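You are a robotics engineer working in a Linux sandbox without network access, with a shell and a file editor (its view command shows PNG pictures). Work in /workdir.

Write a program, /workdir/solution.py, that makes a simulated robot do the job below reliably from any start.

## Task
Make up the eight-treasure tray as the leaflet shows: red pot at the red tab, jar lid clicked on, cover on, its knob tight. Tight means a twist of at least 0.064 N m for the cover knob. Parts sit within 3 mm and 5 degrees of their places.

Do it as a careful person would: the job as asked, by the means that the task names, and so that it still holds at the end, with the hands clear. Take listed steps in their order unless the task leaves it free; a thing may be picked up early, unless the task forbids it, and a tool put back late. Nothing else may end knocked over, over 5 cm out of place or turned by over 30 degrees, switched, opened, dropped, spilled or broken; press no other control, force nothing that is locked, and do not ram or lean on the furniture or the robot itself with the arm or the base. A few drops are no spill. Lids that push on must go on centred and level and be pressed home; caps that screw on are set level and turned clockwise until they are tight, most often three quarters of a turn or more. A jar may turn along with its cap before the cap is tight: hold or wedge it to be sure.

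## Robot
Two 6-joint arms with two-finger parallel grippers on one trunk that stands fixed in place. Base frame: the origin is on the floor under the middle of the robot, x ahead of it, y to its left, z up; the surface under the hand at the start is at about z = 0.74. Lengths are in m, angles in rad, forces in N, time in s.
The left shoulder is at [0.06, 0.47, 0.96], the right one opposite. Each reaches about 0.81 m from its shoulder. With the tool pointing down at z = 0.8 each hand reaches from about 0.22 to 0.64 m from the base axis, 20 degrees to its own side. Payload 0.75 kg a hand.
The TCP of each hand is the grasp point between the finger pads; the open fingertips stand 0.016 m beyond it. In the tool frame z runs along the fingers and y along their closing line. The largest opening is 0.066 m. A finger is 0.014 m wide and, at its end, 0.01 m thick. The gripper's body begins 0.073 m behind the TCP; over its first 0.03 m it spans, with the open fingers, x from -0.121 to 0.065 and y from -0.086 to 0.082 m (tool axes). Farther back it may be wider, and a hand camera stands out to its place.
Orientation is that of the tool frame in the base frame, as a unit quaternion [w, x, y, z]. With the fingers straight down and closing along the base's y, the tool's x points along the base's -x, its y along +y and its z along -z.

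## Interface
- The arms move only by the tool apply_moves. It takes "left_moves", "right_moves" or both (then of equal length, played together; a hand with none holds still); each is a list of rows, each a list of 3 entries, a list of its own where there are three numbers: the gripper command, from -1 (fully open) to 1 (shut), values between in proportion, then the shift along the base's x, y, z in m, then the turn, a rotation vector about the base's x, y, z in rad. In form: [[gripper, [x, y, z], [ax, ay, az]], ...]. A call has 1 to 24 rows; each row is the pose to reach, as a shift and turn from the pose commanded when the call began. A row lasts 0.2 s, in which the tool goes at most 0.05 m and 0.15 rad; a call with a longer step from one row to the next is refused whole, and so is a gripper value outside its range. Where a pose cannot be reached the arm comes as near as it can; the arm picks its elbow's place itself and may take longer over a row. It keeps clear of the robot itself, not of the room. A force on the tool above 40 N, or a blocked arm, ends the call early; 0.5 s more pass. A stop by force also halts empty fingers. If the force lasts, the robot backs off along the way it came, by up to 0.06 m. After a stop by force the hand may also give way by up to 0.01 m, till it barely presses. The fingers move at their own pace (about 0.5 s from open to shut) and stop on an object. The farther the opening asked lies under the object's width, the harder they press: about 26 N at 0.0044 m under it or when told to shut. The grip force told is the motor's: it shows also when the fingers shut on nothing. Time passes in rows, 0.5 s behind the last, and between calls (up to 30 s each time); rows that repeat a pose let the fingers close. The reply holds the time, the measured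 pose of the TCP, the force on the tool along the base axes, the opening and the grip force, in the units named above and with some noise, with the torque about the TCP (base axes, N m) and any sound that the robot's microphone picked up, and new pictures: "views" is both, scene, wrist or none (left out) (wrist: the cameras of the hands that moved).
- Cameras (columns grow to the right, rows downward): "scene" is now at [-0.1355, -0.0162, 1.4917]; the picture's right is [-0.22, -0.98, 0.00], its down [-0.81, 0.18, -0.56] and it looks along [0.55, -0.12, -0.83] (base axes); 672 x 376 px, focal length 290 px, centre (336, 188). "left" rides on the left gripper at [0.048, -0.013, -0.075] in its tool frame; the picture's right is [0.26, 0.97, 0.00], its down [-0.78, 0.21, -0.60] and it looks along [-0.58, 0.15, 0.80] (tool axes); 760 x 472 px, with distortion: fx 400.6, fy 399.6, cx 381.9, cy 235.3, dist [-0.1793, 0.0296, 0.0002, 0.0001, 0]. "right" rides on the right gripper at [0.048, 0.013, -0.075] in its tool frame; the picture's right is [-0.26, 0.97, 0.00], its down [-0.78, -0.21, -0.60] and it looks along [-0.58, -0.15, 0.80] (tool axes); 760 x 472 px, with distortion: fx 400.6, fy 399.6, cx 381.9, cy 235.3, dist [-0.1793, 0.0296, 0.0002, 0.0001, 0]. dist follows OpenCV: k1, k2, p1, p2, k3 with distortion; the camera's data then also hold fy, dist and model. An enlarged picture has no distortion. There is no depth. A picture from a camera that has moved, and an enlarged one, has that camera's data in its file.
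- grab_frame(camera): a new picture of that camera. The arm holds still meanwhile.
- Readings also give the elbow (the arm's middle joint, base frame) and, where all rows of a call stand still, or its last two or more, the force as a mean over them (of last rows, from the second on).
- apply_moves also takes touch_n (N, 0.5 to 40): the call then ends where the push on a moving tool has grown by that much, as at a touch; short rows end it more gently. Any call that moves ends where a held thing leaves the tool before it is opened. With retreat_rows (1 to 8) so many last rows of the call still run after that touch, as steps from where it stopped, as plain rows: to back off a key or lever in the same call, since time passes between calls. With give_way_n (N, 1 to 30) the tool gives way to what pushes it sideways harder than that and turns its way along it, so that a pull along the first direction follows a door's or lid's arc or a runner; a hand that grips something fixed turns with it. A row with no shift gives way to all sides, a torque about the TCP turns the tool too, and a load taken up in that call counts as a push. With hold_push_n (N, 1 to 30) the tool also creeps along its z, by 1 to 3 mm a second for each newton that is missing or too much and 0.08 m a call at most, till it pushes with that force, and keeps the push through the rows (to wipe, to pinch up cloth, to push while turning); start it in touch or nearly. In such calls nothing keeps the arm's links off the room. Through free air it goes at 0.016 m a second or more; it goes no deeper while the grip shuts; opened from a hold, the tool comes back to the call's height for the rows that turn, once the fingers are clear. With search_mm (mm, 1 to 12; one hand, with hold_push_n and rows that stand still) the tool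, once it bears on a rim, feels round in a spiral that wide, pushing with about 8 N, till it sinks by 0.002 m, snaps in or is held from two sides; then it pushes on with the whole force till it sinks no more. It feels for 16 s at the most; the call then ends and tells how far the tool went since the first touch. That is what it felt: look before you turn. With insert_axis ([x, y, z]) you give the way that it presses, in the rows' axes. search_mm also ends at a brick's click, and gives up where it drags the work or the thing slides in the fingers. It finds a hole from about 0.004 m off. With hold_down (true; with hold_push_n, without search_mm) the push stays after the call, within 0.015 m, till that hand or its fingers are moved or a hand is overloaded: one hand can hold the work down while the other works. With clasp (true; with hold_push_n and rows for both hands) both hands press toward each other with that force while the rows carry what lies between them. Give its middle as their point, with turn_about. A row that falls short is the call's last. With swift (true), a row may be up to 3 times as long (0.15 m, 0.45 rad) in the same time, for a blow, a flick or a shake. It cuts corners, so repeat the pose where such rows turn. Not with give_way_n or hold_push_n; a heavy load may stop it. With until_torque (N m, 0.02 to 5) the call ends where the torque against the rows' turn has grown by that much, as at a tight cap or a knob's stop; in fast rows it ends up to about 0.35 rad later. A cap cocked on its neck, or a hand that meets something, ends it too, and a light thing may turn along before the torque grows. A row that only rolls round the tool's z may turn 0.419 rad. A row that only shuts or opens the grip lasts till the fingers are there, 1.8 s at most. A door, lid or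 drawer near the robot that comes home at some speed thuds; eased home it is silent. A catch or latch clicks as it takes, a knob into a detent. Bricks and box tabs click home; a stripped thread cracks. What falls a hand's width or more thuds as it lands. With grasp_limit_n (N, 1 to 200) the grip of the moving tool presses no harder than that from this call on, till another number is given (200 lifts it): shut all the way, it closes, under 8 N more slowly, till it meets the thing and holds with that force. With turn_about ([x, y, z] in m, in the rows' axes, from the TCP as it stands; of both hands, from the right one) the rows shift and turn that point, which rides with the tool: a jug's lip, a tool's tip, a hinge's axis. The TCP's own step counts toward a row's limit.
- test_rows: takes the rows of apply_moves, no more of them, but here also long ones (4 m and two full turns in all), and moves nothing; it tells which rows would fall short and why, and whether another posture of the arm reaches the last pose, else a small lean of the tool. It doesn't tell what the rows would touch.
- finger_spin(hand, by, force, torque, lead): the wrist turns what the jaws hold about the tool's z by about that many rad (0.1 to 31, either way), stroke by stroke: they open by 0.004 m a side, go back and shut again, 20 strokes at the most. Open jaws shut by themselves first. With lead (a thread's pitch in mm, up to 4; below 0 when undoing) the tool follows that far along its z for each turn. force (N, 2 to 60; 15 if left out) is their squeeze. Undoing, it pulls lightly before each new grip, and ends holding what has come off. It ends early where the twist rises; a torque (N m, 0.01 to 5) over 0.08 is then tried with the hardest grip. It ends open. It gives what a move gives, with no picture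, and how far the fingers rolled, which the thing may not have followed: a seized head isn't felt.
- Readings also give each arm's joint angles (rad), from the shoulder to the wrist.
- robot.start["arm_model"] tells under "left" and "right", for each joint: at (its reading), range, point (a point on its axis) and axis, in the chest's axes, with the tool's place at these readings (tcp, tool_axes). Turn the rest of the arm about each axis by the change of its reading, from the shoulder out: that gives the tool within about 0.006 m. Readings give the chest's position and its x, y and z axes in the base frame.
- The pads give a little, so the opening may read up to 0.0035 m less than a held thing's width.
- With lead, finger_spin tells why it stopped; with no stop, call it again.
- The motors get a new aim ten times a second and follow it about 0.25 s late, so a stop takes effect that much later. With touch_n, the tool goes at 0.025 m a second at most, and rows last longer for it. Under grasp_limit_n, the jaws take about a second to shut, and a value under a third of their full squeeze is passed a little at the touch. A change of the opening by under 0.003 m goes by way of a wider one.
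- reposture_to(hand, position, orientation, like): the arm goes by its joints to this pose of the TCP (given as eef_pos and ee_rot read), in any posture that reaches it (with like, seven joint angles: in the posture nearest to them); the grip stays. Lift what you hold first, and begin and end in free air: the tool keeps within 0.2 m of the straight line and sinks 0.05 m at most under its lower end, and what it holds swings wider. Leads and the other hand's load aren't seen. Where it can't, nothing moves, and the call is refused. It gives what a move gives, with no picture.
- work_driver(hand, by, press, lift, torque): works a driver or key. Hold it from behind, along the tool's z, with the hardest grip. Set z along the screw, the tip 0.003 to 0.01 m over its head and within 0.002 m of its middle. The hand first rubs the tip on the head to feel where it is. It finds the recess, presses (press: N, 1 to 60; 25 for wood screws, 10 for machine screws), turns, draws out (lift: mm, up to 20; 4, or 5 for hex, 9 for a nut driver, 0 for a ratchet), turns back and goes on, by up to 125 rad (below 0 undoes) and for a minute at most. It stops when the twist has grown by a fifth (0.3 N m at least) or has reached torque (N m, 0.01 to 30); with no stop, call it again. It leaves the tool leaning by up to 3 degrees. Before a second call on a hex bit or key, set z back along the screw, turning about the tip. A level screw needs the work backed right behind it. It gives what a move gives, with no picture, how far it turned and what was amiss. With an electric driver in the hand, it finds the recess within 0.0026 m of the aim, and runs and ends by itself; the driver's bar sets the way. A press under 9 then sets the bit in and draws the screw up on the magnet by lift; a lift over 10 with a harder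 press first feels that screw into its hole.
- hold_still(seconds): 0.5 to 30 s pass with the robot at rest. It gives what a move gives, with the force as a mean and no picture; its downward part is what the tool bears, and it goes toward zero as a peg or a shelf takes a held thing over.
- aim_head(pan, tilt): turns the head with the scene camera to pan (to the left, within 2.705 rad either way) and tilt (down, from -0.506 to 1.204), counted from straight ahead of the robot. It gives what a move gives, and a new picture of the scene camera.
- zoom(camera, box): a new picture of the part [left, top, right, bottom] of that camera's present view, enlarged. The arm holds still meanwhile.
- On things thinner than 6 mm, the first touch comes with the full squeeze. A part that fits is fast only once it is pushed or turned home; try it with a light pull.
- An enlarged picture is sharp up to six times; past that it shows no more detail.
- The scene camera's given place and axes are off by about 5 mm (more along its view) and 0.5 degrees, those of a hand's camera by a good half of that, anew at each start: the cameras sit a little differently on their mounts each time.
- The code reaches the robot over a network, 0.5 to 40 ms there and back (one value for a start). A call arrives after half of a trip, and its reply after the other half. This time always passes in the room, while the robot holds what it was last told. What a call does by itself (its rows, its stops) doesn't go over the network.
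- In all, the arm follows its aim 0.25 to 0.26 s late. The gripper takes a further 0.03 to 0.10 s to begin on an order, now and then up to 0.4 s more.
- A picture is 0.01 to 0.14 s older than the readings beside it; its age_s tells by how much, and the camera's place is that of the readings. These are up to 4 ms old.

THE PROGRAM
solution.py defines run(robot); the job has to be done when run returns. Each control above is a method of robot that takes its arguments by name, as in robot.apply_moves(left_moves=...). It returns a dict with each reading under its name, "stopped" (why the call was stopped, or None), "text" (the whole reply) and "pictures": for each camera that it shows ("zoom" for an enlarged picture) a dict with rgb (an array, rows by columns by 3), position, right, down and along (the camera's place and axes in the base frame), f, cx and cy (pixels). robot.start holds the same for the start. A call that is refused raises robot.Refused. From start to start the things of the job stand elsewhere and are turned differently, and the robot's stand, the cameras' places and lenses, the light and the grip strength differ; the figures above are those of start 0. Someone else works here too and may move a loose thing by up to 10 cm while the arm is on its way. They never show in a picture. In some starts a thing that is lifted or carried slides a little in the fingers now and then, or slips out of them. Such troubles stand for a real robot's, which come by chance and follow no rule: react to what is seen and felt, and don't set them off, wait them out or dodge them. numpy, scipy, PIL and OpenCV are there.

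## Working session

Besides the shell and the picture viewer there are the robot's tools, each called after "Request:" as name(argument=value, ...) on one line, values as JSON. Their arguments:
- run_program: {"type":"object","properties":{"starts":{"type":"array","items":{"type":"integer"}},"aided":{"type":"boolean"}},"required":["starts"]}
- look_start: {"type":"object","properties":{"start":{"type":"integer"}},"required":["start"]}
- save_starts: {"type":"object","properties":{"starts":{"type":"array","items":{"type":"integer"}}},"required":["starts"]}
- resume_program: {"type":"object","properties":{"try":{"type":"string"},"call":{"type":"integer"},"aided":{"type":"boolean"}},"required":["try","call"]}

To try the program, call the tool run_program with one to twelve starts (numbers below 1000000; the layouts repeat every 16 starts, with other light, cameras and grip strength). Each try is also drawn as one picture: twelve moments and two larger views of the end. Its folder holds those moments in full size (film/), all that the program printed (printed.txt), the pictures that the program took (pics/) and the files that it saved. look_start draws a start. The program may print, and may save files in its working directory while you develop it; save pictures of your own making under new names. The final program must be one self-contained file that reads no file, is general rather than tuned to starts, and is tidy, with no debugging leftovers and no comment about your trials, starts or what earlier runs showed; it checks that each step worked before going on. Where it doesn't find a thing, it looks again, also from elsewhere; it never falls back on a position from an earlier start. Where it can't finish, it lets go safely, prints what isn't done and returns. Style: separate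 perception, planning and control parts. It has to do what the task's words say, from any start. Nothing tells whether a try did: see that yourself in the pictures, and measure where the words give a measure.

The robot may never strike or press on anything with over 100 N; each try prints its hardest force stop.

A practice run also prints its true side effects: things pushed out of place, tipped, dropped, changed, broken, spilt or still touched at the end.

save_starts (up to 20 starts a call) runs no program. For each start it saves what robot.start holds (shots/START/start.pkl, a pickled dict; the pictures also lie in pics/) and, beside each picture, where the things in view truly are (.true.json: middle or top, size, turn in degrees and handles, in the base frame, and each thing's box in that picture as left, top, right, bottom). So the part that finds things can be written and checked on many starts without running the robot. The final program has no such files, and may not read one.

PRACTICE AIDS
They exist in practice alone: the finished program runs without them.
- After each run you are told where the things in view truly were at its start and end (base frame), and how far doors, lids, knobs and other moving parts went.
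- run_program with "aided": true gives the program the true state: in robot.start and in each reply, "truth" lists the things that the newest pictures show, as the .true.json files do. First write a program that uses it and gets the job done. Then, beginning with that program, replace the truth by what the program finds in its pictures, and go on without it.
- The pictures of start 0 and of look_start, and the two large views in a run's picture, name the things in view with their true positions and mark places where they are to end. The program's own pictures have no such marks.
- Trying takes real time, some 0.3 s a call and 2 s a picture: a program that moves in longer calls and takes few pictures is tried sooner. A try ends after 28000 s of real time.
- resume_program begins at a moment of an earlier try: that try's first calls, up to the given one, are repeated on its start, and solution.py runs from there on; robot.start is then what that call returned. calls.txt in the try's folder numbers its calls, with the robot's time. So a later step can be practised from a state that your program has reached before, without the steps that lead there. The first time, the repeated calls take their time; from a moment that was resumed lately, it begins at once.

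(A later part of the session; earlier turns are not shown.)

```bash
cd /workdir; cat src/20_vision.py src/22_things.py src/24_search.py
```

```text
# ======================================================================================================
# Perception: pictures, edges and the fit of models to them
# ======================================================================================================

# paint: hue and its tolerance (degrees), least saturation, most saturation
PAINTS = {
    "red": (1, 12, 0.2, 2), "teal": (176, 16, 0.2, 2), "orange": (23, 9, 0.25, 2), "purple": (277, 18, 0.2, 2),
    "yellow": (48, 9, 0.25, 2), "blue": (224, 16, 0.2, 2), "pink": (336, 14, 0.16, 0.7), "green": (125, 24, 0.2, 2),
    "gold": (43, 13, 0.3, 2), "trim": (40, 18, 0.25, 2),
}
LIKE_PAINTS = {"gold": ("yellow", "orange"), "yellow": ("gold",), "red": ("red", "orange", "pink")}


def ramp(values, low, high):
    return np.clip((values - low) / (high - low), 0, 1)


def white_of(rgb):
    """The colour of the light, from the picture's light and nearly grey parts."""
    pixels = rgb[::3, ::3].reshape(-1, 3).astype(np.float32) + 1
    pixels = pixels[pixels.max(axis=1) < 250]
    white = np.ones(3, np.float32)
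    for spread in (0.4, 0.2, 0.1):
        balanced = pixels / white
        level = balanced.mean(axis=1)
        grey = np.ptp(balanced, axis=1) < spread * level
        if grey.sum() < 200:
            break
        grey &= level >= 0.7 * np.percentile(level[grey], 90)
        white = np.median(pixels[grey], axis=0)
    return np.maximum(white, 30)


class Body:
    """Something whose pose is sought. `doubt` is the covariance of the pose (3 shifts and 3 turns along the base axes,
    about the pivot), or None if it is known. A body with a `carrier` moves along with that other body."""

    def __init__(self, pose, shape=None, doubt=None, pivot=None):
        self.pose, self.shape, self.doubt, self.pivot = pose, shape, doubt, pivot
        self.carrier = self.covariance = None


class View:
    """A picture with its lens; `camera` is the Body of the camera that took it."""

    def __init__(self, picture, camera, white=None):
        self.camera = camera
        self.focal = np.array([picture["f"], picture.get("fy", picture["f"])])
        self.centre = np.array([picture["cx"], picture["cy"]]) - 0.5
        self.dist = picture.get("dist")
        self.white = white_of(picture["rgb"]) if white is None else white
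        self.image = cv2.GaussianBlur(picture["rgb"].astype(np.float32) / self.white.astype(np.float32), (0, 0), 0.7)
        self.size = np.array(self.image.shape[1::-1])
        self.hsv = cv2.cvtColor(self.image, cv2.COLOR_RGB2HSV)
        self.clipped = cv2.GaussianBlur(ramp(picture["rgb"][..., 0].astype(np.float32), 240, 250), (0, 0), 0.7)
        self.blind = np.zeros(self.image.shape[:2], np.uint8)
        self.maps = {}

    @property
    def eye(self):
        return self.camera.pose[:3, 3]

    def project(self, points):
        """Pixels of points; those that the lens cannot show come out far outside the picture."""
        local = (np.asarray(points) - self.eye) @ self.camera.pose[:3, :3]
        plane = local[..., :2] / np.maximum(local[..., 2:], 1e-4)
        if self.dist is not None:
            k1, k2, p1, p2, k3 = self.dist
            x, y = plane[..., 0], plane[..., 1]
            r2 = np.minimum(x * x + y * y, 2.5)
            gain = 1 + r2 * (k1 + r2 * (k2 + r2 * k3))
            plane = np.stack([x * gain + 2 * p1 * x * y + p2 * (r2 + 2 * x * x),
                              y * gain + 2 * p2 * x * y + p1 * (r2 + 2 * y * y)], axis=-1)
        return plane * self.focal + self.centre

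    def ray(self, pixel):
        plane = (np.asarray(pixel, float) - self.centre) / self.focal
        if self.dist is not None:
            plane = cv2.undistortPoints(plane.reshape(1, 1, 2), np.eye(3), np.asarray(self.dist, float)).ravel()
        return self.camera.pose[:3, :3] @ unit(np.r_[plane, 1.0])

    def on_level(self, pixel, z):
        ray = self.ray(pixel)
        return self.eye + ray * (z - self.eye[2]) / min(ray[2], -1e-3)

    def holds(self, pixels, margin=0.0):
        """Which pixels lie in the picture and are not blanked out."""
        columns, rows = np.moveaxis(np.clip(pixels.round(), 0, self.size - 1).astype(int), -1, 0)
        return np.all((pixels >= margin) & (pixels <= self.size - 1 - margin), axis=-1) & (self.blind[rows, columns] == 0)

    def may_show(self, body):
        pixels = self.project(carry(body.pose, body.shape.hull.corners))
        return np.all(pixels.max(axis=0) > 0) and np.all(pixels.min(axis=0) < self.size)

    def silhouette(self, pose, solids, margin):
        """A mask of what convex solids cover in the picture, grown by a margin in pixels."""
        mask = np.zeros_like(self.blind)
        for solid in solids:
            points = carry(pose, solid.corners)
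            points = points[(points - self.eye) @ self.camera.pose[:3, 2] > 0.005]
            if len(points) >= 3:
                outline = cv2.convexHull(np.clip(self.project(points), -2e4, 2e4).round().astype(np.int32))
                cv2.fillConvexPoly(mask, outline, 1)
                cv2.polylines(mask, [outline], True, 1, 2 * margin + 1)
        return mask

    def paint_map(self, paint):
        """How well each pixel matches a paint, from 0 to 1. Where the picture's red is clipped, hues lie farther from red."""
        if paint not in self.maps:
            hue, saturation, value = cv2.split(self.hsv)
            if paint == "black":
                match = ramp(value, 0.62, 0.42) * ramp(saturation * value, 0.2, 0.1)
            elif paint == "white":
                match = ramp(value, 0.45, 0.7) * ramp(saturation, 0.32, 0.18)
            else:
                middle, tolerance, low, high = PAINTS[paint]
                from_red = wrapped(hue - middle, 360) * np.sign(180 - middle)
                match = (ramp(np.abs(from_red - np.clip(from_red, 0, 16 * self.clipped)), 1.5 * tolerance, 0.75 * tolerance)
                         * ramp(saturation, low - 0.1, low + 0.1) * ramp(saturation, high + 0.08, high - 0.08)
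                         * ramp(value, 0.14, 0.3))
            if paint == "trim":
                blue = self.image[..., 2]
                match = np.maximum(match, ramp(blue / (cv2.morphologyEx(blue, cv2.MORPH_CLOSE, np.ones((11, 11))) + 0.01), 0.88, 0.72))
            self.maps[paint] = match.astype(np.float32)
        return self.maps[paint]


def sampled(image, pixels):
    pixels = pixels.astype(np.float32)
    return cv2.remap(image, pixels[..., 0], pixels[..., 1], cv2.INTER_LINEAR, borderMode=cv2.BORDER_REPLICATE)


class Sighting:
    """The edges of one body that should show in one view, and the places where the picture has such edges."""

    def __init__(self, view, body, others):
        self.view, self.body = view, body
        eye = carry(inverse(body.pose), view.eye)
        parts = [part for part in body.shape.solids + body.shape.borders if part.paint]
        outlines = [part.outline(eye) for part in parts]
        edges = np.concatenate(outlines)
        paints = np.concatenate([[part.paint] * len(outline) for part, outline in zip(parts, outlines)])
        lighter = np.concatenate([np.full(len(outline), isinstance(part, Border))
                                  for part, outline in zip(parts, outlines)])
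        shown = view.holds(view.project(carry(body.pose, edges[:, 0])), 4)
        shown &= np.abs(np.einsum("nj,nj->n", edges[:, 1], unit(eye - edges[:, 0]))) < 0.97
        self.edges, self.paints, self.lighter = edges[shown], paints[shown], lighter[shown]
        if len(self.edges):
            shown = ~self.hidden(eye, others)
            self.edges, self.paints, self.lighter = self.edges[shown], self.paints[shown], self.lighter[shown]
        self.pixels, self.normals = self.in_picture()
        self.offsets = self.strengths = None

    def hidden(self, eye, others):
        """Which edges are hidden, or have the same paint of the same body behind them."""
        points = self.edges[:, 0]
        sight = unit(points - eye)
        across = unit(np.cross(self.edges[:, 1], sight))
        beside = points - 0.0008 * across * np.sign(np.einsum("nj,nj->n", across, self.edges[:, 2]))[:, None]
        hidden = np.zeros(len(points), bool)
        for solid in self.body.shape.solids:
            hidden |= solid.cuts(points, eye, -0.0002)
            alike = (self.paints == solid.paint) & ~self.lighter
            if alike.any():
                hidden[alike] |= solid.cuts(beside[alike] + 0.3 * sight[alike], eye, -0.0001)
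        for other in others:
            if other is not self.body:
                into = inverse(other.pose) @ self.body.pose
                starts, end = carry(into, points - 0.002 * sight), carry(into, eye)
                if other.shape.hull.cuts(starts, end, 0.0005).any():
                    for solid in other.shape.solids:
                        hidden |= solid.cuts(starts, end, 0.0005)
        return hidden

    def in_picture(self):
        """The edges' pixels and their outward normals in the picture."""
        point, direction, inward = self.edges.transpose(1, 0, 2)
        pixels, ahead, inside = self.view.project(
            carry(self.body.pose, np.stack([point, point + 1e-4 * direction, point + 1e-4 * inward])))
        normals = unit((ahead - pixels)[:, ::-1] * [1, -1])
        return pixels, normals * np.where(np.einsum("nj,nj->n", normals, inside - pixels) > 0, -1, 1)[:, None]

    def contrast(self, shifts, reach):
        """For each shift of the whole outline in the picture: how much better its inside matches than its outside."""
        total = np.zeros(len(shifts))
        for paint in set(self.paints):
            chosen = np.flatnonzero(self.paints == paint)
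            chosen, count = chosen[::1 + len(chosen) // 200], len(chosen)
            pixels, step = self.pixels[chosen] + shifts[:, None], reach * self.normals[chosen]
            match, value = self.view.paint_map(paint), self.view.hsv[..., 2]
            inside, outside = sampled(match, pixels - step), sampled(match, pixels + step)
            lighter = inside * np.clip(4 * (sampled(value, pixels - step) - sampled(value, pixels + step)), -1, 1)
            total += count * np.where(self.lighter[chosen], 0.6 * lighter, inside - outside).mean(axis=1)
        return total

    def search(self, reach):
        """Finds, across each edge and within a reach in pixels, the three best matching steps in the picture."""
        steps = np.arange(-reach - 2.5, reach + 2.75, 0.5)
        line = self.pixels[:, None] + steps[None, :, None] * self.normals[:, None]
        sideways = self.normals[:, None, ::-1] * [1, -1]
        colours = sum(sampled(self.view.image, line + k * sideways) for k in (-1.2, 0, 1.2)) / 3
        match = np.zeros(line.shape[:2], np.float32)
        for paint in set(self.paints):
            match[self.paints == paint] = sampled(self.view.paint_map(paint), line[self.paints == paint])
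        change = colours[:, 2:-6] - colours[:, 6:-2]
        slope = np.linalg.norm(colours[:, 3:-5] - colours[:, 5:-3], axis=2)
        inside, outside = np.maximum(match[:, :-8], match[:, 1:-7]), match[:, 8:]
        size = np.linalg.norm(change, axis=2)
        quality = inside * np.where(self.lighter[:, None], ramp(change.max(axis=2), 0.015, 0.08)
                                    * (change.max(axis=2) > -change.min(axis=2)),
                                    ramp(size, 0.03, 0.16) * (1 - 0.8 * ramp(outside, 0.4, 0.9)))
        left, middle, right = slope[:, :-2], slope[:, 1:-1], slope[:, 2:]
        quality = quality[:, 1:-1] * ((middle >= left) & (middle > right))
        quality *= ramp(middle / ((middle * (quality > 0.3)).max(axis=1, keepdims=True) + 1e-9), 0.15, 0.5)
        places = steps[5:-5] + 0.25 * np.clip((left - right) / np.minimum(left - 2 * middle + right, -1e-9), -1, 1)
        best = np.argsort(-quality, axis=1)[:, :3]
        self.offsets, self.strengths = np.take_along_axis(places, best, 1), np.take_along_axis(quality, best, 1)

    def misses(self, scale):
        """Each edge's distance in pixels to the step that suits it best, and the weight which that step gets."""
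        points = carry(self.body.pose, self.edges[:, 0])
        moved = np.einsum("nj,nj->n", self.view.project(points) - self.pixels, self.normals)
        misses = self.offsets - moved[:, None]
        weights = self.strengths / (1 + (misses / scale) ** 2) ** 2
        best = weights.argmax(axis=1)[:, None]
        return np.take_along_axis(misses, best, 1)[:, 0], np.take_along_axis(weights, best, 1)[:, 0]

    def gradients(self):
        """The edges' points, and how their pixels move along the normals when the points move."""
        points = carry(self.body.pose, self.edges[:, 0])
        moved = self.view.project(points + 1e-5 * np.eye(3)[:, None]) - self.view.project(points)
        return points, np.einsum("knj,nj->nk", moved, self.normals) / 1e-5

    def found(self):
        """How many of the edges have a step right where they should be."""
        misses, weights = self.misses(2.0)
        return int(np.sum((np.abs(misses) < 1.3) & (weights > 0.15)))


class Fit:
    """Moves bodies and cameras, as far as their doubt allows, until the bodies' edges lie on the pictures' edges."""

    PIXEL_NOISE, FEWEST_EDGES = 1.5, 20

    def __init__(self, views, sought, others=(), ignored=(), fixed_cameras=False):
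        self.views, self.sought, self.ignored = list(views), list(sought), ignored
        self.others = self.sought + [body for body in others if body not in self.sought]
        cameras = [] if fixed_cameras else {id(view.camera): view.camera for view in self.views}.values()
        self.free = [body for body in (*cameras, *self.sought) if body.doubt is not None]
        self.origins = [body.pose for body in self.free]
        self.pivots = [self.pivot_of(body) for body in self.free]
        self.twists = np.zeros((len(self.free), 6))
        self.sightings = []

    @staticmethod
    def pivot_of(body):
        return body.pose[:3, 3] if body.pivot is None else body.pivot

    def sight(self):
        self.sightings = [Sighting(view, body, self.others) for view in self.views for body in self.sought
                          if body not in self.ignored and view.may_show(body)]
        self.sightings = [sighting for sighting in self.sightings if len(sighting.edges) >= 4]

    def solve(self, equations):
        """One Gauss-Newton step on (sighting, misses, weights) triples."""
        size = 6 * len(self.free)
        if not size:
            return
        normal = block_diag(*[np.linalg.inv(body.doubt) for body in self.free])
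        pull = -normal @ self.twists.ravel()
        for sighting, misses, weights in equations:
            points, gradients = sighting.gradients()
            jacobian = np.zeros((len(points), size))
            for body, sign in ((sighting.body, 1), (sighting.body.carrier, 1), (sighting.view.camera, -1)):
                if body in self.free:
                    k = self.free.index(body)
< truncated lines 278-422 >
...rot_x(sign * np.pi / 2)))
                       for x, y in ((0.022, 0), (-0.023, 0.024), (-0.023, -0.024)) for sign in (1, -1)]
        lookalikes = [twisted(np.eye(4), np.r_[0, 0, 0, vector_of(rot_z(yaw * DEG) @ rot_x(flip))], POT_MIDDLE)
                      for flip in (0, np.pi) for yaw in (0, 112.5, -112.5) if flip or yaw]
        self.pots = [Thing(f"{paint} pot", pot_shape(paint), 2 * np.pi, (paint, 0.07, 0.022),
                           Handle((-0.0075, 0, 0.036), [0.012, 0.024] * 2, 0.008), TRAY_LIP - TRAY_FLOOR,
                           sides=(67.5, -67.5, 180), pinches=base_to_top, lookalikes=lookalikes) for paint in POT_ORDER]
        self.jar = Thing("seed jar", jar_shape(), 0, ("red", 0.034, 0.040), Handle((0, 0, 0.022), [0.056] * 24, 0.006),
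                         TRAY_RIDGE - TRAY_FLOOR, sides=(0,))
        self.lid = Thing("jar lid", lid_shape(), 0, ("gold", 0.056, 0.008), Handle((0, 0, 0.0015), [0.057] * 24, 0.006),
                         JAR_TOP - LID_SEAT)
        self.cover = Thing("cover", cover_shape(), np.pi / 4, ("gold", 0.028, COVER_DISC),
                           Handle((0, 0, COVER_DISC + 0.0005), [0.004] * 24, 0.008), 0.018, deck=COVER_TOP)
        self.knob = Thing("cover knob", knob_shape(), 0, ("red", 0.03, 0.02), Handle((0, 0, 0.011), [0.029] * 24, 0.007),
                          COVER_STUD - COVER_DISC - KNOB_PERCH, sides=(0,))
        self.things = [self.tray, *self.pots, self.cover, self.jar, self.lid, self.knob]
        self.sequence = [self.jar, self.lid, *self.pots, self.cover, self.knob]

    def found(self):
        return [thing for thing in self.things if thing.pose is not None]

    def others(self, *things):
        return [other for other in self.found() if other not in things]

    def loose(self):
        return [thing for thing in self.others(self.tray) if not thing.placed]

    def contents(self, thing):
        return [content for content in self.sequence if content.placed and thing is self.tray]

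    def decoys(self, thing):
        """What is known to be there and has a colour like the thing's."""
        tab = [] if self.tray.pose is None else [Body(self.tray.pose, Shape(self.tray.shape.glass))]
        return tab + [other for other in self.loose() if other is not thing and other.blot[0] in LIKE_PAINTS.get(thing.blot[0], ())]

    def mirroring(self):
        """What mirrors its neighbours in the tray too much to be told from them."""
        return [thing for thing in (self.jar, self.lid) if thing.placed]

    def put(self, thing, pose):
        """Takes note of a thing's new pose; what is in the tray goes along with it."""
        for content in self.contents(thing):
            content.pose = pose @ inverse(thing.pose) @ content.pose
        thing.pose = pose

    def place_of(self, thing):
        if thing in self.pots:
            compartment = turned(self.tray.pose, self.pots.index(thing) * np.pi / 4)
            return compartment @ pose_of([POT_RADIUS, 0, TRAY_FLOOR], rot_z(np.pi))
        base, height = {self.jar: (self.tray, TRAY_FLOOR), self.lid: (self.jar, LID_SEAT),
                        self.cover: (self.tray, COVER_SEAT), self.knob: (self.cover, COVER_DISC + KNOB_PERCH)}[thing]
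        under = base.pose if base is self.tray or base.placed else self.place_of(base)
        return pose_of(carry(under, height * UP), self.tray.pose[:3, :3])

    def sits(self, thing):
        """Whether a thing is in its place. Until it is pressed home the lid may lean a little."""
        offset = inverse(self.place_of(thing)) @ thing.pose
        lowest = -0.003 - THREAD_LENGTH * (thing is self.knob)
        return (length(offset[:2, 3]) < 0.003 and lowest < offset[2, 3] < 0.003 and tilt_of(offset) < (8 if thing is self.lid else 4) * DEG
                and (not thing.period or abs(wrapped(yaw_of(offset), thing.period)) < 4 * DEG))

    def seat(self, thing):
        """Takes note that a thing is in its place, and so level and at a known height; only the knob's may differ."""
        height = thing.pose[2, 3] if thing is self.knob else self.place_of(thing)[2, 3]
        thing.pose, thing.placed = pose_of([*thing.pose[:2, 3], height], rot_z(yaw_of(thing.pose))), True

    def knob_travel(self):
        return self.place_of(self.knob)[2, 3] - self.knob.pose[2, 3]

# ======================================================================================================
# Perception: finding things, and what else stands on the table
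# ======================================================================================================

WORK_AREA = np.array([[0.15, -0.7], [0.9, 0.7]])
LEAFLET_SLOPE = np.tan(60 * DEG)


def table_grid(cell):
    xs, ys = (np.arange(low, high, cell) for low, high in WORK_AREA.T)
    return np.stack(np.meshgrid(xs, ys, [TABLE_Z], indexing="ij"), axis=-1)[:, :, 0]


def blots(view, thing, decoys):
    """The places where a view has a patch of the thing's colour and size, other than the decoys; each with its score."""
    paint, width, height = thing.blot
    cell = max(0.003, width / 25)
    grid = table_grid(cell)
    pixels = view.project(grid + height * UP)
    shown = view.holds(pixels)
    match = sampled(view.paint_map(paint) * ~covered(view, decoys), pixels) * shown
    if paint != "black":
        match *= ramp(sampled(view.hsv[..., 2], pixels), 0.0, 0.7)
    score = cv2.GaussianBlur(match, (0, 0), width / cell / 4) - cv2.GaussianBlur(match, (0, 0), width / cell / 1.5)
    peaks = (score == cv2.dilate(score, np.ones((9, 9)))) & (score > 0.06) & shown
    return zip(score[peaks], grid[peaks])


def upright_ways(thing):
    return [rot_z(yaw) for yaw in np.arange(0, thing.period or 0.1, min(15 * DEG, thing.period / 6) or 1)]


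def fallen_ways(thing):
    """Rotations in which a thing may have come to rest after a fall: level, leaning on something, on a side or on its head."""
    leans = [rot_of(lean * DEG * axis) for lean, count in ((12, 6), (30, 10)) for axis in ring(1, 0, count)]
    overturned = [rest[:3, :3] for rest in thing.lying] + [rot_y(np.pi)] * bool(thing.lying)
    return ([lean @ way for lean in [np.eye(3), *leans] for way in upright_ways(thing)]
            + [rot_z(yaw * DEG) @ way for way in overturned for yaw in range(0, 360, 15)])


def level_under(view, pixel, others):
    """The height of what a fallen thing lies on, if it shows at a pixel."""
    levels = [other.pose[2, 3] + other.deck for other in others]
    return max([TABLE_Z] + [level for other, level in zip(others, levels)
                            if cv2.pointPolygonTest(footprint(other), view.on_level(pixel, level + 0.012)[:2], True) > -0.005])


def fitted_near(view, thing, place, others, fallen):
    """Tries the thing's model, turned every way, near a place. Gives the best pose and the share of its edges found."""
    reach = (0.004 + 0.2 * thing.blot[1]) * view.focal[0] / length(place - view.eye)
    step = max(2.0, reach / 7)
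    shifts = np.mgrid[-reach:reach + 0.1:step, -reach:reach + 0.1:step].reshape(2, -1).T
    blot, sight = thing.blot[2] * UP, unit(place - view.eye)
    pixel = view.project(place + blot)
    doubt = free_doubt(0.008, 8 * DEG) + doubt_along(0.02 * sight) if fallen else SOUGHT + doubt_along(0.01 * sight)
    level, trials = level_under(view, pixel, others) if fallen else TABLE_Z, []
    for way in fallen_ways(thing) if fallen else upright_ways(thing):
        height = level - ((thing.shape.hull.corners - blot) @ way[2]).min()
        body = Body(pose_of(view.on_level(pixel, height) - way @ blot, way), thing.shape, doubt)
        sighting = Sighting(view, body, [] if fallen else others)
        if len(sighting.edges) >= 15:
            trials.append((sighting.contrast(shifts, 1.5 + step / 2).max() / len(sighting.edges), body))
    best = (None, 0.0)
    for contrast, body in sorted(trials, key=lambda trial: -trial[0])[:16 if fallen else 5 if thing.period > np.pi else 1]:
        if contrast > 0.05:
            fit = Fit([view], [body], others, fixed_cameras=True).slide([(view, [body])], reach)
            found, share = fit.refine((12, 7, 4, 3) if fallen else (7, 4, 3)).support(body)
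            whole = np.mean(view.holds(view.project(carry(body.pose, thing.shape.hull.corners))))
            if found >= 15 and share * np.sqrt(whole) > best[1]:
                best = (come_to_rest(view, body, level), share * np.sqrt(whole))
    return best[1] > 0.4 and better_lookalike(thing, best[0], [view], others) or best


def fitted_round(thing, pose, views, others):
    """Tries the thing's model in a pose, and leaning out of it to all sides. Gives the best pose and the share of its edges found."""
    best = (None, 0.0)
    for aside in [np.zeros(3), *ring(0.02, 0, 8)]:
        leaning = np.r_[aside + 0.4 * length(aside) * UP, 8 * np.cross(UP, aside)]
        body = Body(twisted(pose, leaning, pose[:3, 3]), thing.shape, ASKEW)
        fit = Fit(views, [body], others, fixed_cameras=True).slide([(view, [body]) for view in views], 25, step=2.0)
        found, share = fit.refine((20, 12, 7, 4, 3)).support(body)
        if found >= 30 and share > best[1] + 0.03 and length((body.pose - pose)[:3, 3]) < 0.04:
            best = (body.pose, share)
    return best


def better_lookalike(thing, pose, views, others):
    """A pose in which the thing looks much as in a given one and suits the views clearly better, with the share of its edges
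    found; or None. Edges found count for a pose, and edges missed against it."""
    trials = []
    for change in [np.eye(4), *thing.lookalikes] if thing.lookalikes else []:
        body = Body(pose @ change, thing.shape, ASKEW if lies_askew(pose) else SOUGHT)
        if not trials or carry(body.pose, thing.shape.hull.corners)[:, 2].min() > TABLE_Z - 0.01:
            fit = Fit(views, [body], others, fixed_cameras=True).refine((12, 7, 4, 3))
            found, share = fit.support(body)
            trials.append((2 * found - fit.expected(body) + (0 if trials else 10 + 0.1 * found), body.pose, share))
    best = max(trials, key=lambda trial: trial[0], default=None)
    return best[1:] if trials and best is not trials[0] and best[2] > 0.5 else None


def come_to_rest(view, body, level):
    """The pose of a body that one view has fitted, moved along the line of sight so that it lies between the table and
    a level."""
    place, lowest = body.pose[:3, 3], carry(body.pose, body.shape.hull.corners)[:, 2].min()
    if level == TABLE_Z and tilt_of(body.pose) < 4 * DEG:
        return standing(view.on_level(view.project(place), TABLE_Z), yaw_of(body.pose))
    return pose_of(view.on_level(view.project(place), place[2] - lowest + np.clip(lowest, TABLE_Z, level + 0.02 * (level > TABLE_Z))),
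                   body.pose[:3, :3])


def locate(thing, views, others, near=None, fallen=False, decoys=()):
    """Where the thing stands on the table according to the views, if given not far from a place; or None. If it may have
    fallen, it is also looked for on top of other things, leaning and on its side."""
    taken = [] if fallen else [footprint(other) for other in others]
    leads = [(score, place, view) for view in views for score, place in blots(view, thing, decoys)
             if (near is None or length((place - near)[:2]) < 0.15)
             and all(cv2.pointPolygonTest(outline, place[:2], False) < 0 for outline in taken)]
    best, best_share = None, 0.5
    for _, place, view in sorted(leads, key=lambda lead: -lead[0])[:6 if fallen else 30]:
        pose, share = fitted_near(view, thing, place, others, fallen)
        if share > best_share:
            best, best_share = pose, share
        if best_share > (0.9 if fallen else 0.8):
            break
    return best, best_share


def footprint(thing):
    return cv2.convexHull(thing.corners()[:, :2].astype(np.float32))


def tab_turn(tray, views, others):
    """The turn that brings the tray's x to its red tab, or None if no tab shows."""
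    scores = np.zeros(8)
    for view in views:
        red = view.paint_map("red").copy()
        for other in others:
            red *= 1 - view.silhouette(other.pose, other.shape.solids, 1)
        pixels = view.project([carry(turned(tray.pose, k * np.pi / 4), TRAY_TAB) for k in range(8)])
        scores = np.maximum(scores, (sampled(red, pixels) * view.holds(pixels)).mean(axis=1))
    return scores.argmax() * np.pi / 4 if scores.max() > 0.2 else None


def covered(view, things):
    return np.any([view.silhouette(thing.pose, [thing.shape.hull], 4) for thing in things], axis=0)


def closed(mask, size):
    return cv2.morphologyEx(mask.astype(np.uint8), cv2.MORPH_CLOSE, np.ones((size, size)))


def foreign_heights(views, things, cell):
    """How tall anything that is not part of the job can be at each place of the table: as tall as the upright above
    that place stays on dark or coloured parts of the pictures."""
    grid, rises = table_grid(cell), np.arange(0, 0.151, 0.005)
    foreign, bare = np.zeros((2, len(rises), *grid.shape[:2]), bool)
    for view in views:
        marked = closed(((view.hsv[..., 1] > 0.25) | (view.hsv[..., 2] < 0.6)) & ~covered(view, things), 13)
        for k, rise in enumerate(rises):
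            pixels = view.project(grid + rise * UP)
            shown = view.holds(pixels)
            hit = sampled(marked, pixels) > 0
            foreign[k] |= shown & hit
            bare[k] |= shown & ~hit
    standing_part = np.logical_and.accumulate(foreign | ~bare & (rises > 0)[:, None, None], axis=0)
    heights = np.max((standing_part & foreign) * rises[:, None, None], axis=0)
    heights[grid[..., 0] < min(thing.corners()[:, 0].min() for thing in things)] = 0
    heights = cv2.morphologyEx(heights.astype(np.float32), cv2.MORPH_OPEN, np.ones((2, 2)))
    board = leaflet_heights(views, things, grid)
    return np.where(board > 0, board, heights).astype(np.float32)


def leaflet_heights(views, things, grid):
    """The heights of the leaflet: a wide, printed board that leans back behind the things."""
    printed = np.zeros(grid.shape[:2], np.uint8)
    for view in views:
        known, pixels = covered(view, things), view.project(grid)
        crisp = cv2.morphologyEx(view.image, cv2.MORPH_GRADIENT, np.ones((3, 3))).max(axis=2) > 0.07
        printed |= view.holds(pixels) & (sampled(closed(crisp & ~known, 55) * ~known, pixels) > 0)
    labels = cv2.connectedComponents(cv2.morphologyEx(printed, cv2.MORPH_OPEN, np.ones((21, 21))))[1]
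    middle = np.mean([thing.pose[:3, 3] for thing in things], axis=0)
    behind = labels[(grid[..., 0] > middle[0]) & (np.abs(grid[..., 1] - middle[1]) < 0.15) & (labels > 0)]
    if not len(behind):
        return np.zeros(grid.shape[:2])
    board = labels == np.bincount(behind).argmax()
    foot = np.percentile(grid[board.argmax(axis=0), 0, 0][board.any(axis=0)], 20)
    across = (board & (grid[..., 0] < foot + 0.04)).any(axis=0)
    return across * (grid[..., 0] >= foot) * np.clip((grid[..., 0] - foot) * LEAFLET_SLOPE, 0.013, 0.26)
```

```bash
cd /workdir; sed -n 272,339p src/20_vision.py; sed -n 1,85p src/22_things.py
```

```text
        for sighting, misses, weights in equations:
            points, gradients = sighting.gradients()
            jacobian = np.zeros((len(points), size))
            for body, sign in ((sighting.body, 1), (sighting.body.carrier, 1), (sighting.view.camera, -1)):
                if body in self.free:
                    k = self.free.index(body)
                    arms = points - self.pivots[k] - self.twists[k, :3]
                    jacobian[:, 6 * k:6 * k + 6] += sign * np.hstack([gradients, np.cross(arms, gradients)])
            weighted = jacobian.T * weights / self.PIXEL_NOISE ** 2
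            normal += weighted @ jacobian
            pull += weighted @ misses
        covariance = np.linalg.inv(normal)
        self.start_from(self.twists + (covariance @ pull).reshape(-1, 6))
        for k, body in enumerate(self.free):
            body.covariance = covariance[6 * k:6 * k + 6, 6 * k:6 * k + 6]

    def start_from(self, twists):
        """Moves each free body by a twist from where it was at first."""
        self.twists = twists
        for k, body in enumerate(self.free):
            body.pose = twisted(self.origins[k], twists[k], self.pivots[k])
            if body.carrier in self.free:
                j = self.free.index(body.carrier)
                body.pose = twisted(body.pose, twists[j], self.pivots[j])
        return self

    def slide(self, groups, reach, step=None):
        """Coarse start: for each (view, bodies) group, finds the shift in the picture, of up to `reach` pixels, that
        suits the bodies' outlines best, and moves what is free by that much."""
        self.sight()
        equations = []
        for view, bodies in groups:
            sightings = [s for s in self.sightings if s.view is view and s.body in bodies]
            count = sum(len(sighting.edges) for sighting in sightings)
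            if count < self.FEWEST_EDGES:
                continue
            best = np.zeros(2)
            for span, pace in ((reach, step or max(2.0, reach / 16)), (4.0, 1.0)):
                shifts = best + np.mgrid[-span:span + 0.1:pace, -span:span + 0.1:pace].reshape(2, -1).T
                scores = sum(sighting.contrast(shifts, 1.5 + pace / 2) for sighting in sightings)
                best = shifts[np.argmax(scores * (1 - 0.25 * np.linalg.norm(shifts, axis=1) / reach))]
            if scores.max() > 0.08 * count:
                equations += [(s, s.normals @ best, np.full(len(s.edges), 0.2)) for s in sightings]
        if equations:
            self.solve(equations)
        return self

    def refine(self, reaches=(9, 5, 3)):
        for reach in reaches:
            self.sight()
            for sighting in self.sightings:
                sighting.search(reach)
            for scale in (0.9, 0.6, 0.45, 0.35):
                self.solve([(s, *s.misses(scale * reach)) for s in self.sightings])
        return self

    def undo(self):
        for body, origin in zip(self.free, self.origins):
            body.pose = origin

    def expected(self, *bodies):
        """How many of the bodies' edges should show."""
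        return sum(len(sighting.edges) for sighting in self.sightings if sighting.body in bodies)

    def support(self, *bodies):
        """How many of the bodies' edges were found, and which share of those that should show."""
        found = sum(sighting.found() for sighting in self.sightings if sighting.body in bodies)
        return found, found / max(1, self.expected(*bodies))

# ======================================================================================================
# The things of the job
# ======================================================================================================

def level_doubt(shift, turn):
    return np.diag([shift, shift, 1e-5, 1e-5, 1e-5, turn]) ** 2


def free_doubt(shift, turn):
    return np.diag([shift] * 3 + [turn] * 3) ** 2


def doubt_along(shift):
    return np.outer(np.r_[shift, 0, 0, 0], np.r_[shift, 0, 0, 0])


RESTING, SOUGHT = level_doubt(0.001, 1 * DEG), level_doubt(0.008, 6 * DEG)
SEATED, UNSETTLED = level_doubt(0.0003, 0.3 * DEG), free_doubt(0.0025, 2 * DEG)
ASKEW = free_doubt(0.006, 6 * DEG)


def held_doubt(tool):
    """Between the fingers a thing slides and swivels more easily than it gives way along their closing line."""
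    axes = block_diag(tool[:3, :3], tool[:3, :3])
    return axes @ np.diag([0.003, 0.001, 0.003, 0.5 * DEG, 1.5 * DEG, 0.7 * DEG]) ** 2 @ axes.T


def lies_askew(pose):
    return tilt_of(pose) > 3 * DEG or pose[2, 3] > TABLE_Z + 0.003


class Handle:
    """Where a thing is gripped: above `place`, whose z is the lowest that the fingertips may come, with the fingers
    closing across one of the `widths`, which are spread evenly round the thing, starting along its y. The open fingers
    leave `play` on either side."""

    def __init__(self, place, widths, play):
        self.place, self.widths, self.play = np.array(place, float), widths, play
        self.widest_gap = self.gap_for(max(widths))

    def gap_for(self, width):
        return min(WIDEST_GAP, width + 2 * self.play)


class Thing(Body):
    """`period` is the turn after which it looks the same (0: round), and `blot` the paint, width and height of the
    patch of colour by which it is first found. `lookalikes` are moves in its own frame after which it looks much the same.
    `depth` is how far it sinks into or over something at its place.

    For a fall: `sides` are the azimuths of the sides on which it can lie, and `deck` is the height at which other things
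    lie on it. Each of its `pinches` is a width and a frame whose y runs across that width.
    """

    def __init__(self, name, shape, period, blot, handle, depth=0.0, sides=(), deck=0.02, pinches=(), lookalikes=()):
        super().__init__(None, shape, RESTING)
        self.name, self.period, self.blot, self.handle, self.depth, self.deck = name, period, blot, handle, depth, deck
        self.height, self.lookalikes, self.placed = shape.hull.corners[:, 2].max(), lookalikes, False
        self.upright = pose_of(handle.place * [-1, -1, 0])
        self.lying = [self.resting(rot_y(np.pi / 2) @ rot_z(-side * DEG)) for side in sides]
        self.pinches = [(width, pose_of(handle.place + 0.006 * UP, rot_z(2 * np.pi * k / len(handle.widths))))
                        for k, width in enumerate(handle.widths)] + list(pinches)

    def resting(self, rotation):
        """Its pose when it rests, turned so, with its middle over the origin."""
        corners = self.shape.hull.corners @ rotation.T
        return pose_of(-np.r_[corners.mean(axis=0)[:2], corners[:, 2].min()], rotation)

    @property
    def askew(self):
        """Whether it lies anywhere but upright on the table or in its place."""
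        return not self.placed and lies_askew(self.pose)

    def corners(self):
        return carry(self.pose, self.shape.hull.corners)


class Kit:
    """The things of the job, and their places in the tray as the leaflet shows them."""

    def __init__(self):
        self.tray = Thing("tray", tray_shape(), np.pi / 4, ("black", 0.22, 0.015), Handle((0, 0.1125, 0.014), [0.009] * 2, 0.008))
        base_to_top = [(POT_TOP, pose_of([x, y, POT_TOP / 2], rot_x(sign * np.pi / 2)))
                       for x, y in ((0.022, 0), (-0.023, 0.024), (-0.023, -0.024)) for sign in (1, -1)]
        lookalikes = [twisted(np.eye(4), np.r_[0, 0, 0, vector_of(rot_z(yaw * DEG) @ rot_x(flip))], POT_MIDDLE)
```

```bash
cd /workdir; cat src/26_calibration.py src/28_eyes.py
```

```text
class Calibration:
    """How an arm's true tool pose differs from what its joints read; a Kalman filter learns it from the hand camera.

    The state holds lasting joint offsets, a twist of the whole arm about its shoulder, joint offsets that change with
    the posture, and a twist at the tool that holds only close to the last look.
    """

    SPREAD = np.r_[0.015, 0.025, 0.03, 0.04, 0.05, 0.05, [0.006] * 3, [0.006] * 3,
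                   0.002, 0.004, 0.005, 0.008, 0.008, 0.008, [0.0008] * 3, [0.003] * 3]
    FADING = np.repeat([0.0, 0.0, 1.0, 4.0], 6)  # for each rad that the joints move

    def __init__(self, chain):
        self.chain, self.last_joints = chain, np.zeros(6)
        self.state, self.covariance = np.zeros(24), np.diag(self.SPREAD ** 2)

    def parts(self):
        lasting, whole, changing, local = self.state.reshape(4, 6)
        return twisted(np.eye(4), whole, self.chain.shoulder), lasting + changing, twisted(np.eye(4), local, np.zeros(3))

    def true_pose(self, joints):
        whole, offsets, local = self.parts()
        return whole @ self.chain.pose(joints + offsets) @ local

    def joints_for(self, poses):
        whole, offsets, local = self.parts()
        return self.chain.solve(inverse(whole) @ poses @ inverse(local)) - offsets

    def effects(self, joints):
        """How the tool twists with each entry of the state."""
        pose, jacobian, whole = self.true_pose(joints), self.chain.jacobian(joints + self.parts()[1]), np.eye(6)
        whole[:3, 3:] = np.cross(np.eye(3), pose[:3, 3] - self.chain.shoulder).T
        return np.hstack([jacobian, whole, jacobian, block_diag(pose[:3, :3], pose[:3, :3])])

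    def doubt_at(self, joints):
        """Moves the filter on to a posture, and gives the covariance of the tool's pose there."""
        kept = np.exp(-self.FADING * (0.02 + length(joints - self.last_joints)))
        self.covariance = self.covariance * np.outer(kept, kept) + np.diag((1 - kept ** 2) * self.SPREAD ** 2)
        self.last_joints, effects = joints, self.effects(joints)
        return effects @ self.covariance @ effects.T

    def loosen(self):
        """Gives up much of the certainty gained, so that a wrong lesson can be unlearned."""
        self.covariance += np.diag((self.SPREAD / 2) ** 2)

    def learn(self, seen_pose, seen_doubt):
        """Takes in the tool's pose as a fit has found it, starting from the last doubt given."""
        effects = self.effects(self.last_joints)
        doubt = effects @ self.covariance @ effects.T
        gain = self.covariance @ effects.T @ np.linalg.inv(doubt)
        for _ in range(2):
            self.state += gain @ twist_between(self.true_pose(self.last_joints), seen_pose)
        self.covariance -= gain @ (doubt - seen_doubt) @ gain.T


# ======================================================================================================
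# Perception: looking with the head and with the hands
# ======================================================================================================

def camera_pose(picture):
    axes = np.array([picture["right"], picture["down"], picture["along"]]).T
    return pose_of(picture["position"], Rotation.from_matrix(axes).as_matrix())


class Eyes:
    """Keeps the poses of the kit's things, and the arms' calibration, in line with what the cameras show.

    `seen` holds the things that have been found at some time, and `unsure` those that showed poorly when last found.
    """

    FOREIGN_CELL = 0.004

    def __init__(self, link, kit):
        self.link, self.kit = link, kit
        self.head = self.head_picture = self.last_views = None
        self.whites, self.seen, self.unsure = collections.defaultdict(list), set(), set()
        self.foreign = np.zeros(table_grid(self.FOREIGN_CELL).shape[:2], np.float32)

    def aim_head(self, pan, tilt):
        self.head_picture = self.link.call("aim_head", pan=pan, tilt=tilt)["pictures"]["scene"]
        pose = camera_pose(self.head_picture)
        self.head = Body(pose, doubt=free_doubt(0.006, 0.01) + doubt_along(0.012 * pose[:3, 2]))

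    def close_up(self, middle, reach_x, reach_y):
        """An enlarged view from the head of a part of the table."""
        whole = View(self.head_picture, self.head)
        pixels = np.clip(whole.project(box((-reach_x, reach_x), (-reach_y, reach_y), (0.02,)) + [*middle[:2], TABLE_Z]), 0, whole.size)
        corners = [*np.floor(pixels.min(axis=0)), *np.ceil(pixels.max(axis=0))]
        picture = self.link.call("zoom", camera="scene", box=[int(corner) for corner in corners])["pictures"]["zoom"]
        return View(picture, self.head)

    def survey(self):
        """With the arms out of the way, looks over the whole table and finds whatever is not where it was."""
        kit = self.kit
        views = [self.close_up((x, y), 0.18, 0.33) for x in (0.36, 0.64) for y in (0.29, -0.29)]
        unconfirmed = self.unconfirmed(views)
        self.find([thing for thing in kit.things if thing.pose is None or thing in unconfirmed], views)
        if kit.found():
            self.fit_from_head(views)
            self.foreign = foreign_heights(views, kit.found(), self.FOREIGN_CELL)

    def glance(self, middle, load=None):
        """Checks from the head on what stands round a place. Gives the things that it finds elsewhere than they were."""
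        view, moved = self.close_up(middle, 0.2, 0.28), []
        for thing in self.unconfirmed([view]):
            pose = None if thing is load else self.locate(thing, [view], near=thing.pose[:3, 3])[0]
            if pose is not None and length((pose - thing.pose)[:3, 3]) > 0.008:
                self.kit.put(thing, pose)
                moved.append(thing)
        return moved

    def find(self, things, views):
        """Looks for things anew: first as they stand on the table, then, if they were seen before, as they may lie after
        a fall. Gives how well each shows."""
        kit, shares = self.kit, {}
        for thing in things:
            if not kit.contents(thing):
                thing.pose = None
        for thing in things:
            pose, shares[thing] = self.locate(thing, views)
            if pose is not None:
                kit.put(thing, pose)
        for thing in things:
            if thing in self.seen and shares[thing] < 0.8:
                pose, share = self.locate_fallen(thing, views)
                if share > shares[thing] + 0.1:
                    thing.pose, shares[thing] = pose, share
        self.seen.update(kit.loose())
        self.unsure = self.unsure - set(things) | {thing for thing in things if shares[thing] < 0.7}
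        return shares

    def locate(self, thing, views, **options):
        if self.kit.contents(thing):
            return self.trace_tray()
        others = self.kit.others(thing)
        pose, share = locate(thing, views, others, **options)
        if thing is self.kit.tray and pose is not None:
            turn = tab_turn(Body(pose), views, others)
            pose = None if turn is None else turned(pose, turn)
        return pose, share

    def locate_fallen(self, thing, views):
        """A fallen thing may lie anywhere, and may also have dropped into its own place or nearly so."""
        kit = self.kit
        anywhere = self.locate(thing, views, fallen=True, decoys=kit.decoys(thing))
        if anywhere[1] > 0.8 or kit.tray.pose is None:
            return anywhere
        return max(anywhere, fitted_round(thing, kit.place_of(thing), views, kit.others(thing)), key=lambda trial: trial[1])

    def trace_tray(self):
        """Looks for the tray, with all that is in it, round the place where it was."""
        tray, best = self.kit.tray, (None, 0.5)
        view, group = self.close_up(tray.pose[:3, 3], 0.25, 0.25), self.doubt([tray, *self.kit.contents(tray)], ())
        tray.doubt = level_doubt(0.1, 10 * DEG)
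        for turn in np.array([0, 8, -8, 16, -16]) * DEG:
            fit = Fit([view], group, ignored=self.kit.mirroring(), fixed_cameras=True)
            fit.start_from(np.outer([body is tray for body in fit.free], [0, 0, 0, 0, 0, turn]))
            fit.slide([(view, group)], 0.12 * view.focal[0] / length(tray.pose[:3, 3] - view.eye), step=3.0).refine((12, 7, 4, 3))
            best = max(best, (tray.pose, fit.support(*group)[1]), key=lambda trial: trial[1])
            fit.undo()
        return best

    def unconfirmed(self, views):
        """The things outside the tray, or the tray itself, that should show in views from the head and do not."""
        if not self.kit.found():
            return []
        fit = self.fit_from_head(views)
        things = [group[0] for group in self.groups(fit.sought) if fit.expected(*group) >= 25 and fit.support(*group)[1] < 0.5]
        head = self.head.pose
        fit.undo()
        self.head.pose = head
        return things

    def fit_from_head(self, views):
        things = self.doubt(self.kit.found(), [thing for thing in self.kit.found() if not thing.placed])
        fit = Fit(views, things, ignored=self.kit.mirroring())
        return fit.slide([(view, group) for view in views for group in self.groups(things)], 8).refine((5, 3))

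    def doubt(self, things, doubtful):
        for thing in things:
            thing.carrier, thing.pivot = self.kit.tray if thing.placed else None, None
            if thing in doubtful:
                thing.doubt = UNSETTLED if thing.placed else self.askew_doubt(thing) if thing.askew else SOUGHT
            else:
                thing.doubt = SEATED if thing.placed else RESTING
        return things

    def askew_doubt(self, thing):
        """The head cannot tell well how far away a fallen thing lies."""
        return ASKEW + doubt_along(0.012 * unit(thing.pose[:3, 3] - self.head.pose[:3, 3]))

    @staticmethod
    def groups(things):
        """The things, with those together that move together."""
        return [[thing for thing in things if leader in (thing, thing.carrier)] for leader in things if leader.carrier not in things]

    def picture_from(self, arm):
        """A picture from a hand's camera. Its exposure follows the scene late, so a glaring one is taken again."""
        for _ in range(4):
            picture = self.link.call("grab_frame", camera=arm.side)["pictures"][arm.side]
            if np.mean(picture["rgb"].min(axis=2) >= 250) < 0.06:
                break
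        self.whites[arm].append(white_of(picture["rgb"]))
        return picture

    def view_from(self, arm, picture, camera=None):
        """The colour of the light in a hand's view is that of all its pictures."""
        return View(picture, camera, np.median(self.whites[arm], axis=0))

    def find_mount(self, arm, pictures):
        """How the camera sits on a hand, according to the open fingertips, and how well they show. They are dark in all
        pictures, whereas anything behind them is light in some."""
        lightest = dict(pictures[0], rgb=np.max([picture["rgb"] for picture in pictures], axis=0))
        view = self.view_from(arm, lightest, Body(arm.mount, doubt=free_doubt(0.003, 0.004)))
        fingers = Body(np.eye(4), finger_shape(round(arm.gap, 4)))
        fit = Fit([view], [fingers]).slide([(view, [fingers])], 40).refine((15, 9, 5, 3))
        return view.camera.pose, fit.support(fingers)[1]

    def look(self, arm, *doubtful, with_head=False):
        """Takes a picture with a hand's camera and, if wanted, one of the doubtful thing with the head; that thing may
        have moved a little. Gives the things that should show and do not."""
        view = self.view_from(arm, self.picture_from(arm))
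        tool, things, fingers = arm.tool, self.doubt(self.kit.found(), doubtful), finger_shape(round(arm.gap, 3)).solids
        view.camera = Body(tool @ arm.mount, None, arm.calibration.doubt_at(arm.joints), tool[:3, 3])
        view.blind, views = view.silhouette(tool, fingers, 7), [view]
        if with_head:
            views.append(self.close_up((doubtful[0].carrier or doubtful[0]).pose[:3, 3] + [0.03, 0, 0], 0.17, 0.17))
            views[1].blind = views[1].silhouette(tool, fingers + HAND_SOLIDS, 5)
        if arm.load:
            arm.load.pose, arm.load.carrier = self.find_load(arm, views), view.camera
            arm.load.doubt, arm.load.pivot = held_doubt(tool), carry(tool, PAD)
        amiss, self.last_views = self.fit_from_hand(views, things, doubtful), views
        arm.calibration.learn(view.camera.pose @ inverse(arm.mount), view.camera.covariance)
        if arm.load and arm.load not in amiss:
            arm.hold = inverse(arm.tool) @ arm.load.pose
        return amiss

    def mistook(self, thing):
        """Whether the last look shows a loose thing turned another way than it seemed; if so, its pose is put right."""
        better = better_lookalike(thing, thing.pose, self.last_views, self.kit.others(thing))
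        if better:
            thing.pose = better[0]
        return bool(better)

    @staticmethod
    def find_load(arm, views):
        """The pose of what a hand holds, which may have slid down or swivelled between the fingers."""
        tool, best = arm.tool, (0.3, arm.tool @ arm.hold)
        for swivel, sink in itertools.product(np.array([0, 12, -12, 25, -25]) * DEG, np.arange(5) * 0.005):
            pose = twisted(tool @ arm.hold, np.r_[-sink * UP, swivel * tool[:3, 1]], carry(tool, PAD))
            load = Body(pose, arm.load.shape, held_doubt(tool), carry(tool, PAD))
            share = Fit(views[:1], [load], fixed_cameras=True).refine((12, 7, 4, 3)).support(load)[1]
            if share > best[0] + 0.05:
                best = share, load.pose
            if best[0] > 0.7:
                break
        return best[1]

    def fit_from_hand(self, views, things, doubtful):
        """Fits the things to the hand's view as they are expected and, while that leaves anything unexplained, after wider
        searches with the camera rolled a little; then to all views together. Gives the fit and what stays unexplained."""
        camera, ignored, trials = views[0].camera, [thing for thing in self.kit.mirroring() if thing not in doubtful], []
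        spread, axis = np.sqrt(np.diag(camera.doubt)), np.r_[0, 0, 0, camera.pose[:3, 2]]
        reach = min(110, 3 * views[0].focal[0] * (spread[:3].max() / 0.2 + spread[3:].max()))
        likely_roll = camera.doubt @ axis / np.sqrt(axis @ camera.doubt @ axis)
        for roll in [None, 0] + [0.8, -0.8, 1.6, -1.6, 2.4, -2.4] * int(reach > 80):
            fit = Fit(views, things, ignored=ignored)
            if roll is not None:
                fit.start_from(np.outer([body is camera for body in fit.free], roll * likely_roll))
                self.search_widely(fit, reach, doubtful)
            fit.refine((9, 5, 3))
            shares = {group[0]: fit.support(*group)[1] for group in self.groups(things) + [[thing] for thing in doubtful if thing.placed]
                      if fit.expected(*group) >= 25}
            trials.append((fit.support(*things)[0], fit.twists, shares))
            fit.undo()
            if (reach < 40 or roll is not None) and min(shares.values(), default=1) > 0.7:
                break
        _, twists, shares = max(trials, key=lambda trial: trial[0])
        amiss = [thing for thing, share in shares.items() if share < 0.35]
        self.fit = Fit(views, things, ignored=ignored + amiss).start_from(twists).refine((4, 3))
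        return amiss

    def search_widely(self, fit, reach, doubtful):
        view, groups = fit.views[0], self.groups(fit.sought)
        while reach > 20:
            fit.slide([(view, [thing for thing in fit.sought if thing.carrier is not view.camera])], reach)
            reach /= 2.2
        fit.slide([(view, group) for group in groups], 12)
        fit.slide([(view, group) for group in groups if group[0] in doubtful or group[0].carrier is view.camera],
                  60 if any(thing.askew for thing in doubtful) else 30)
```

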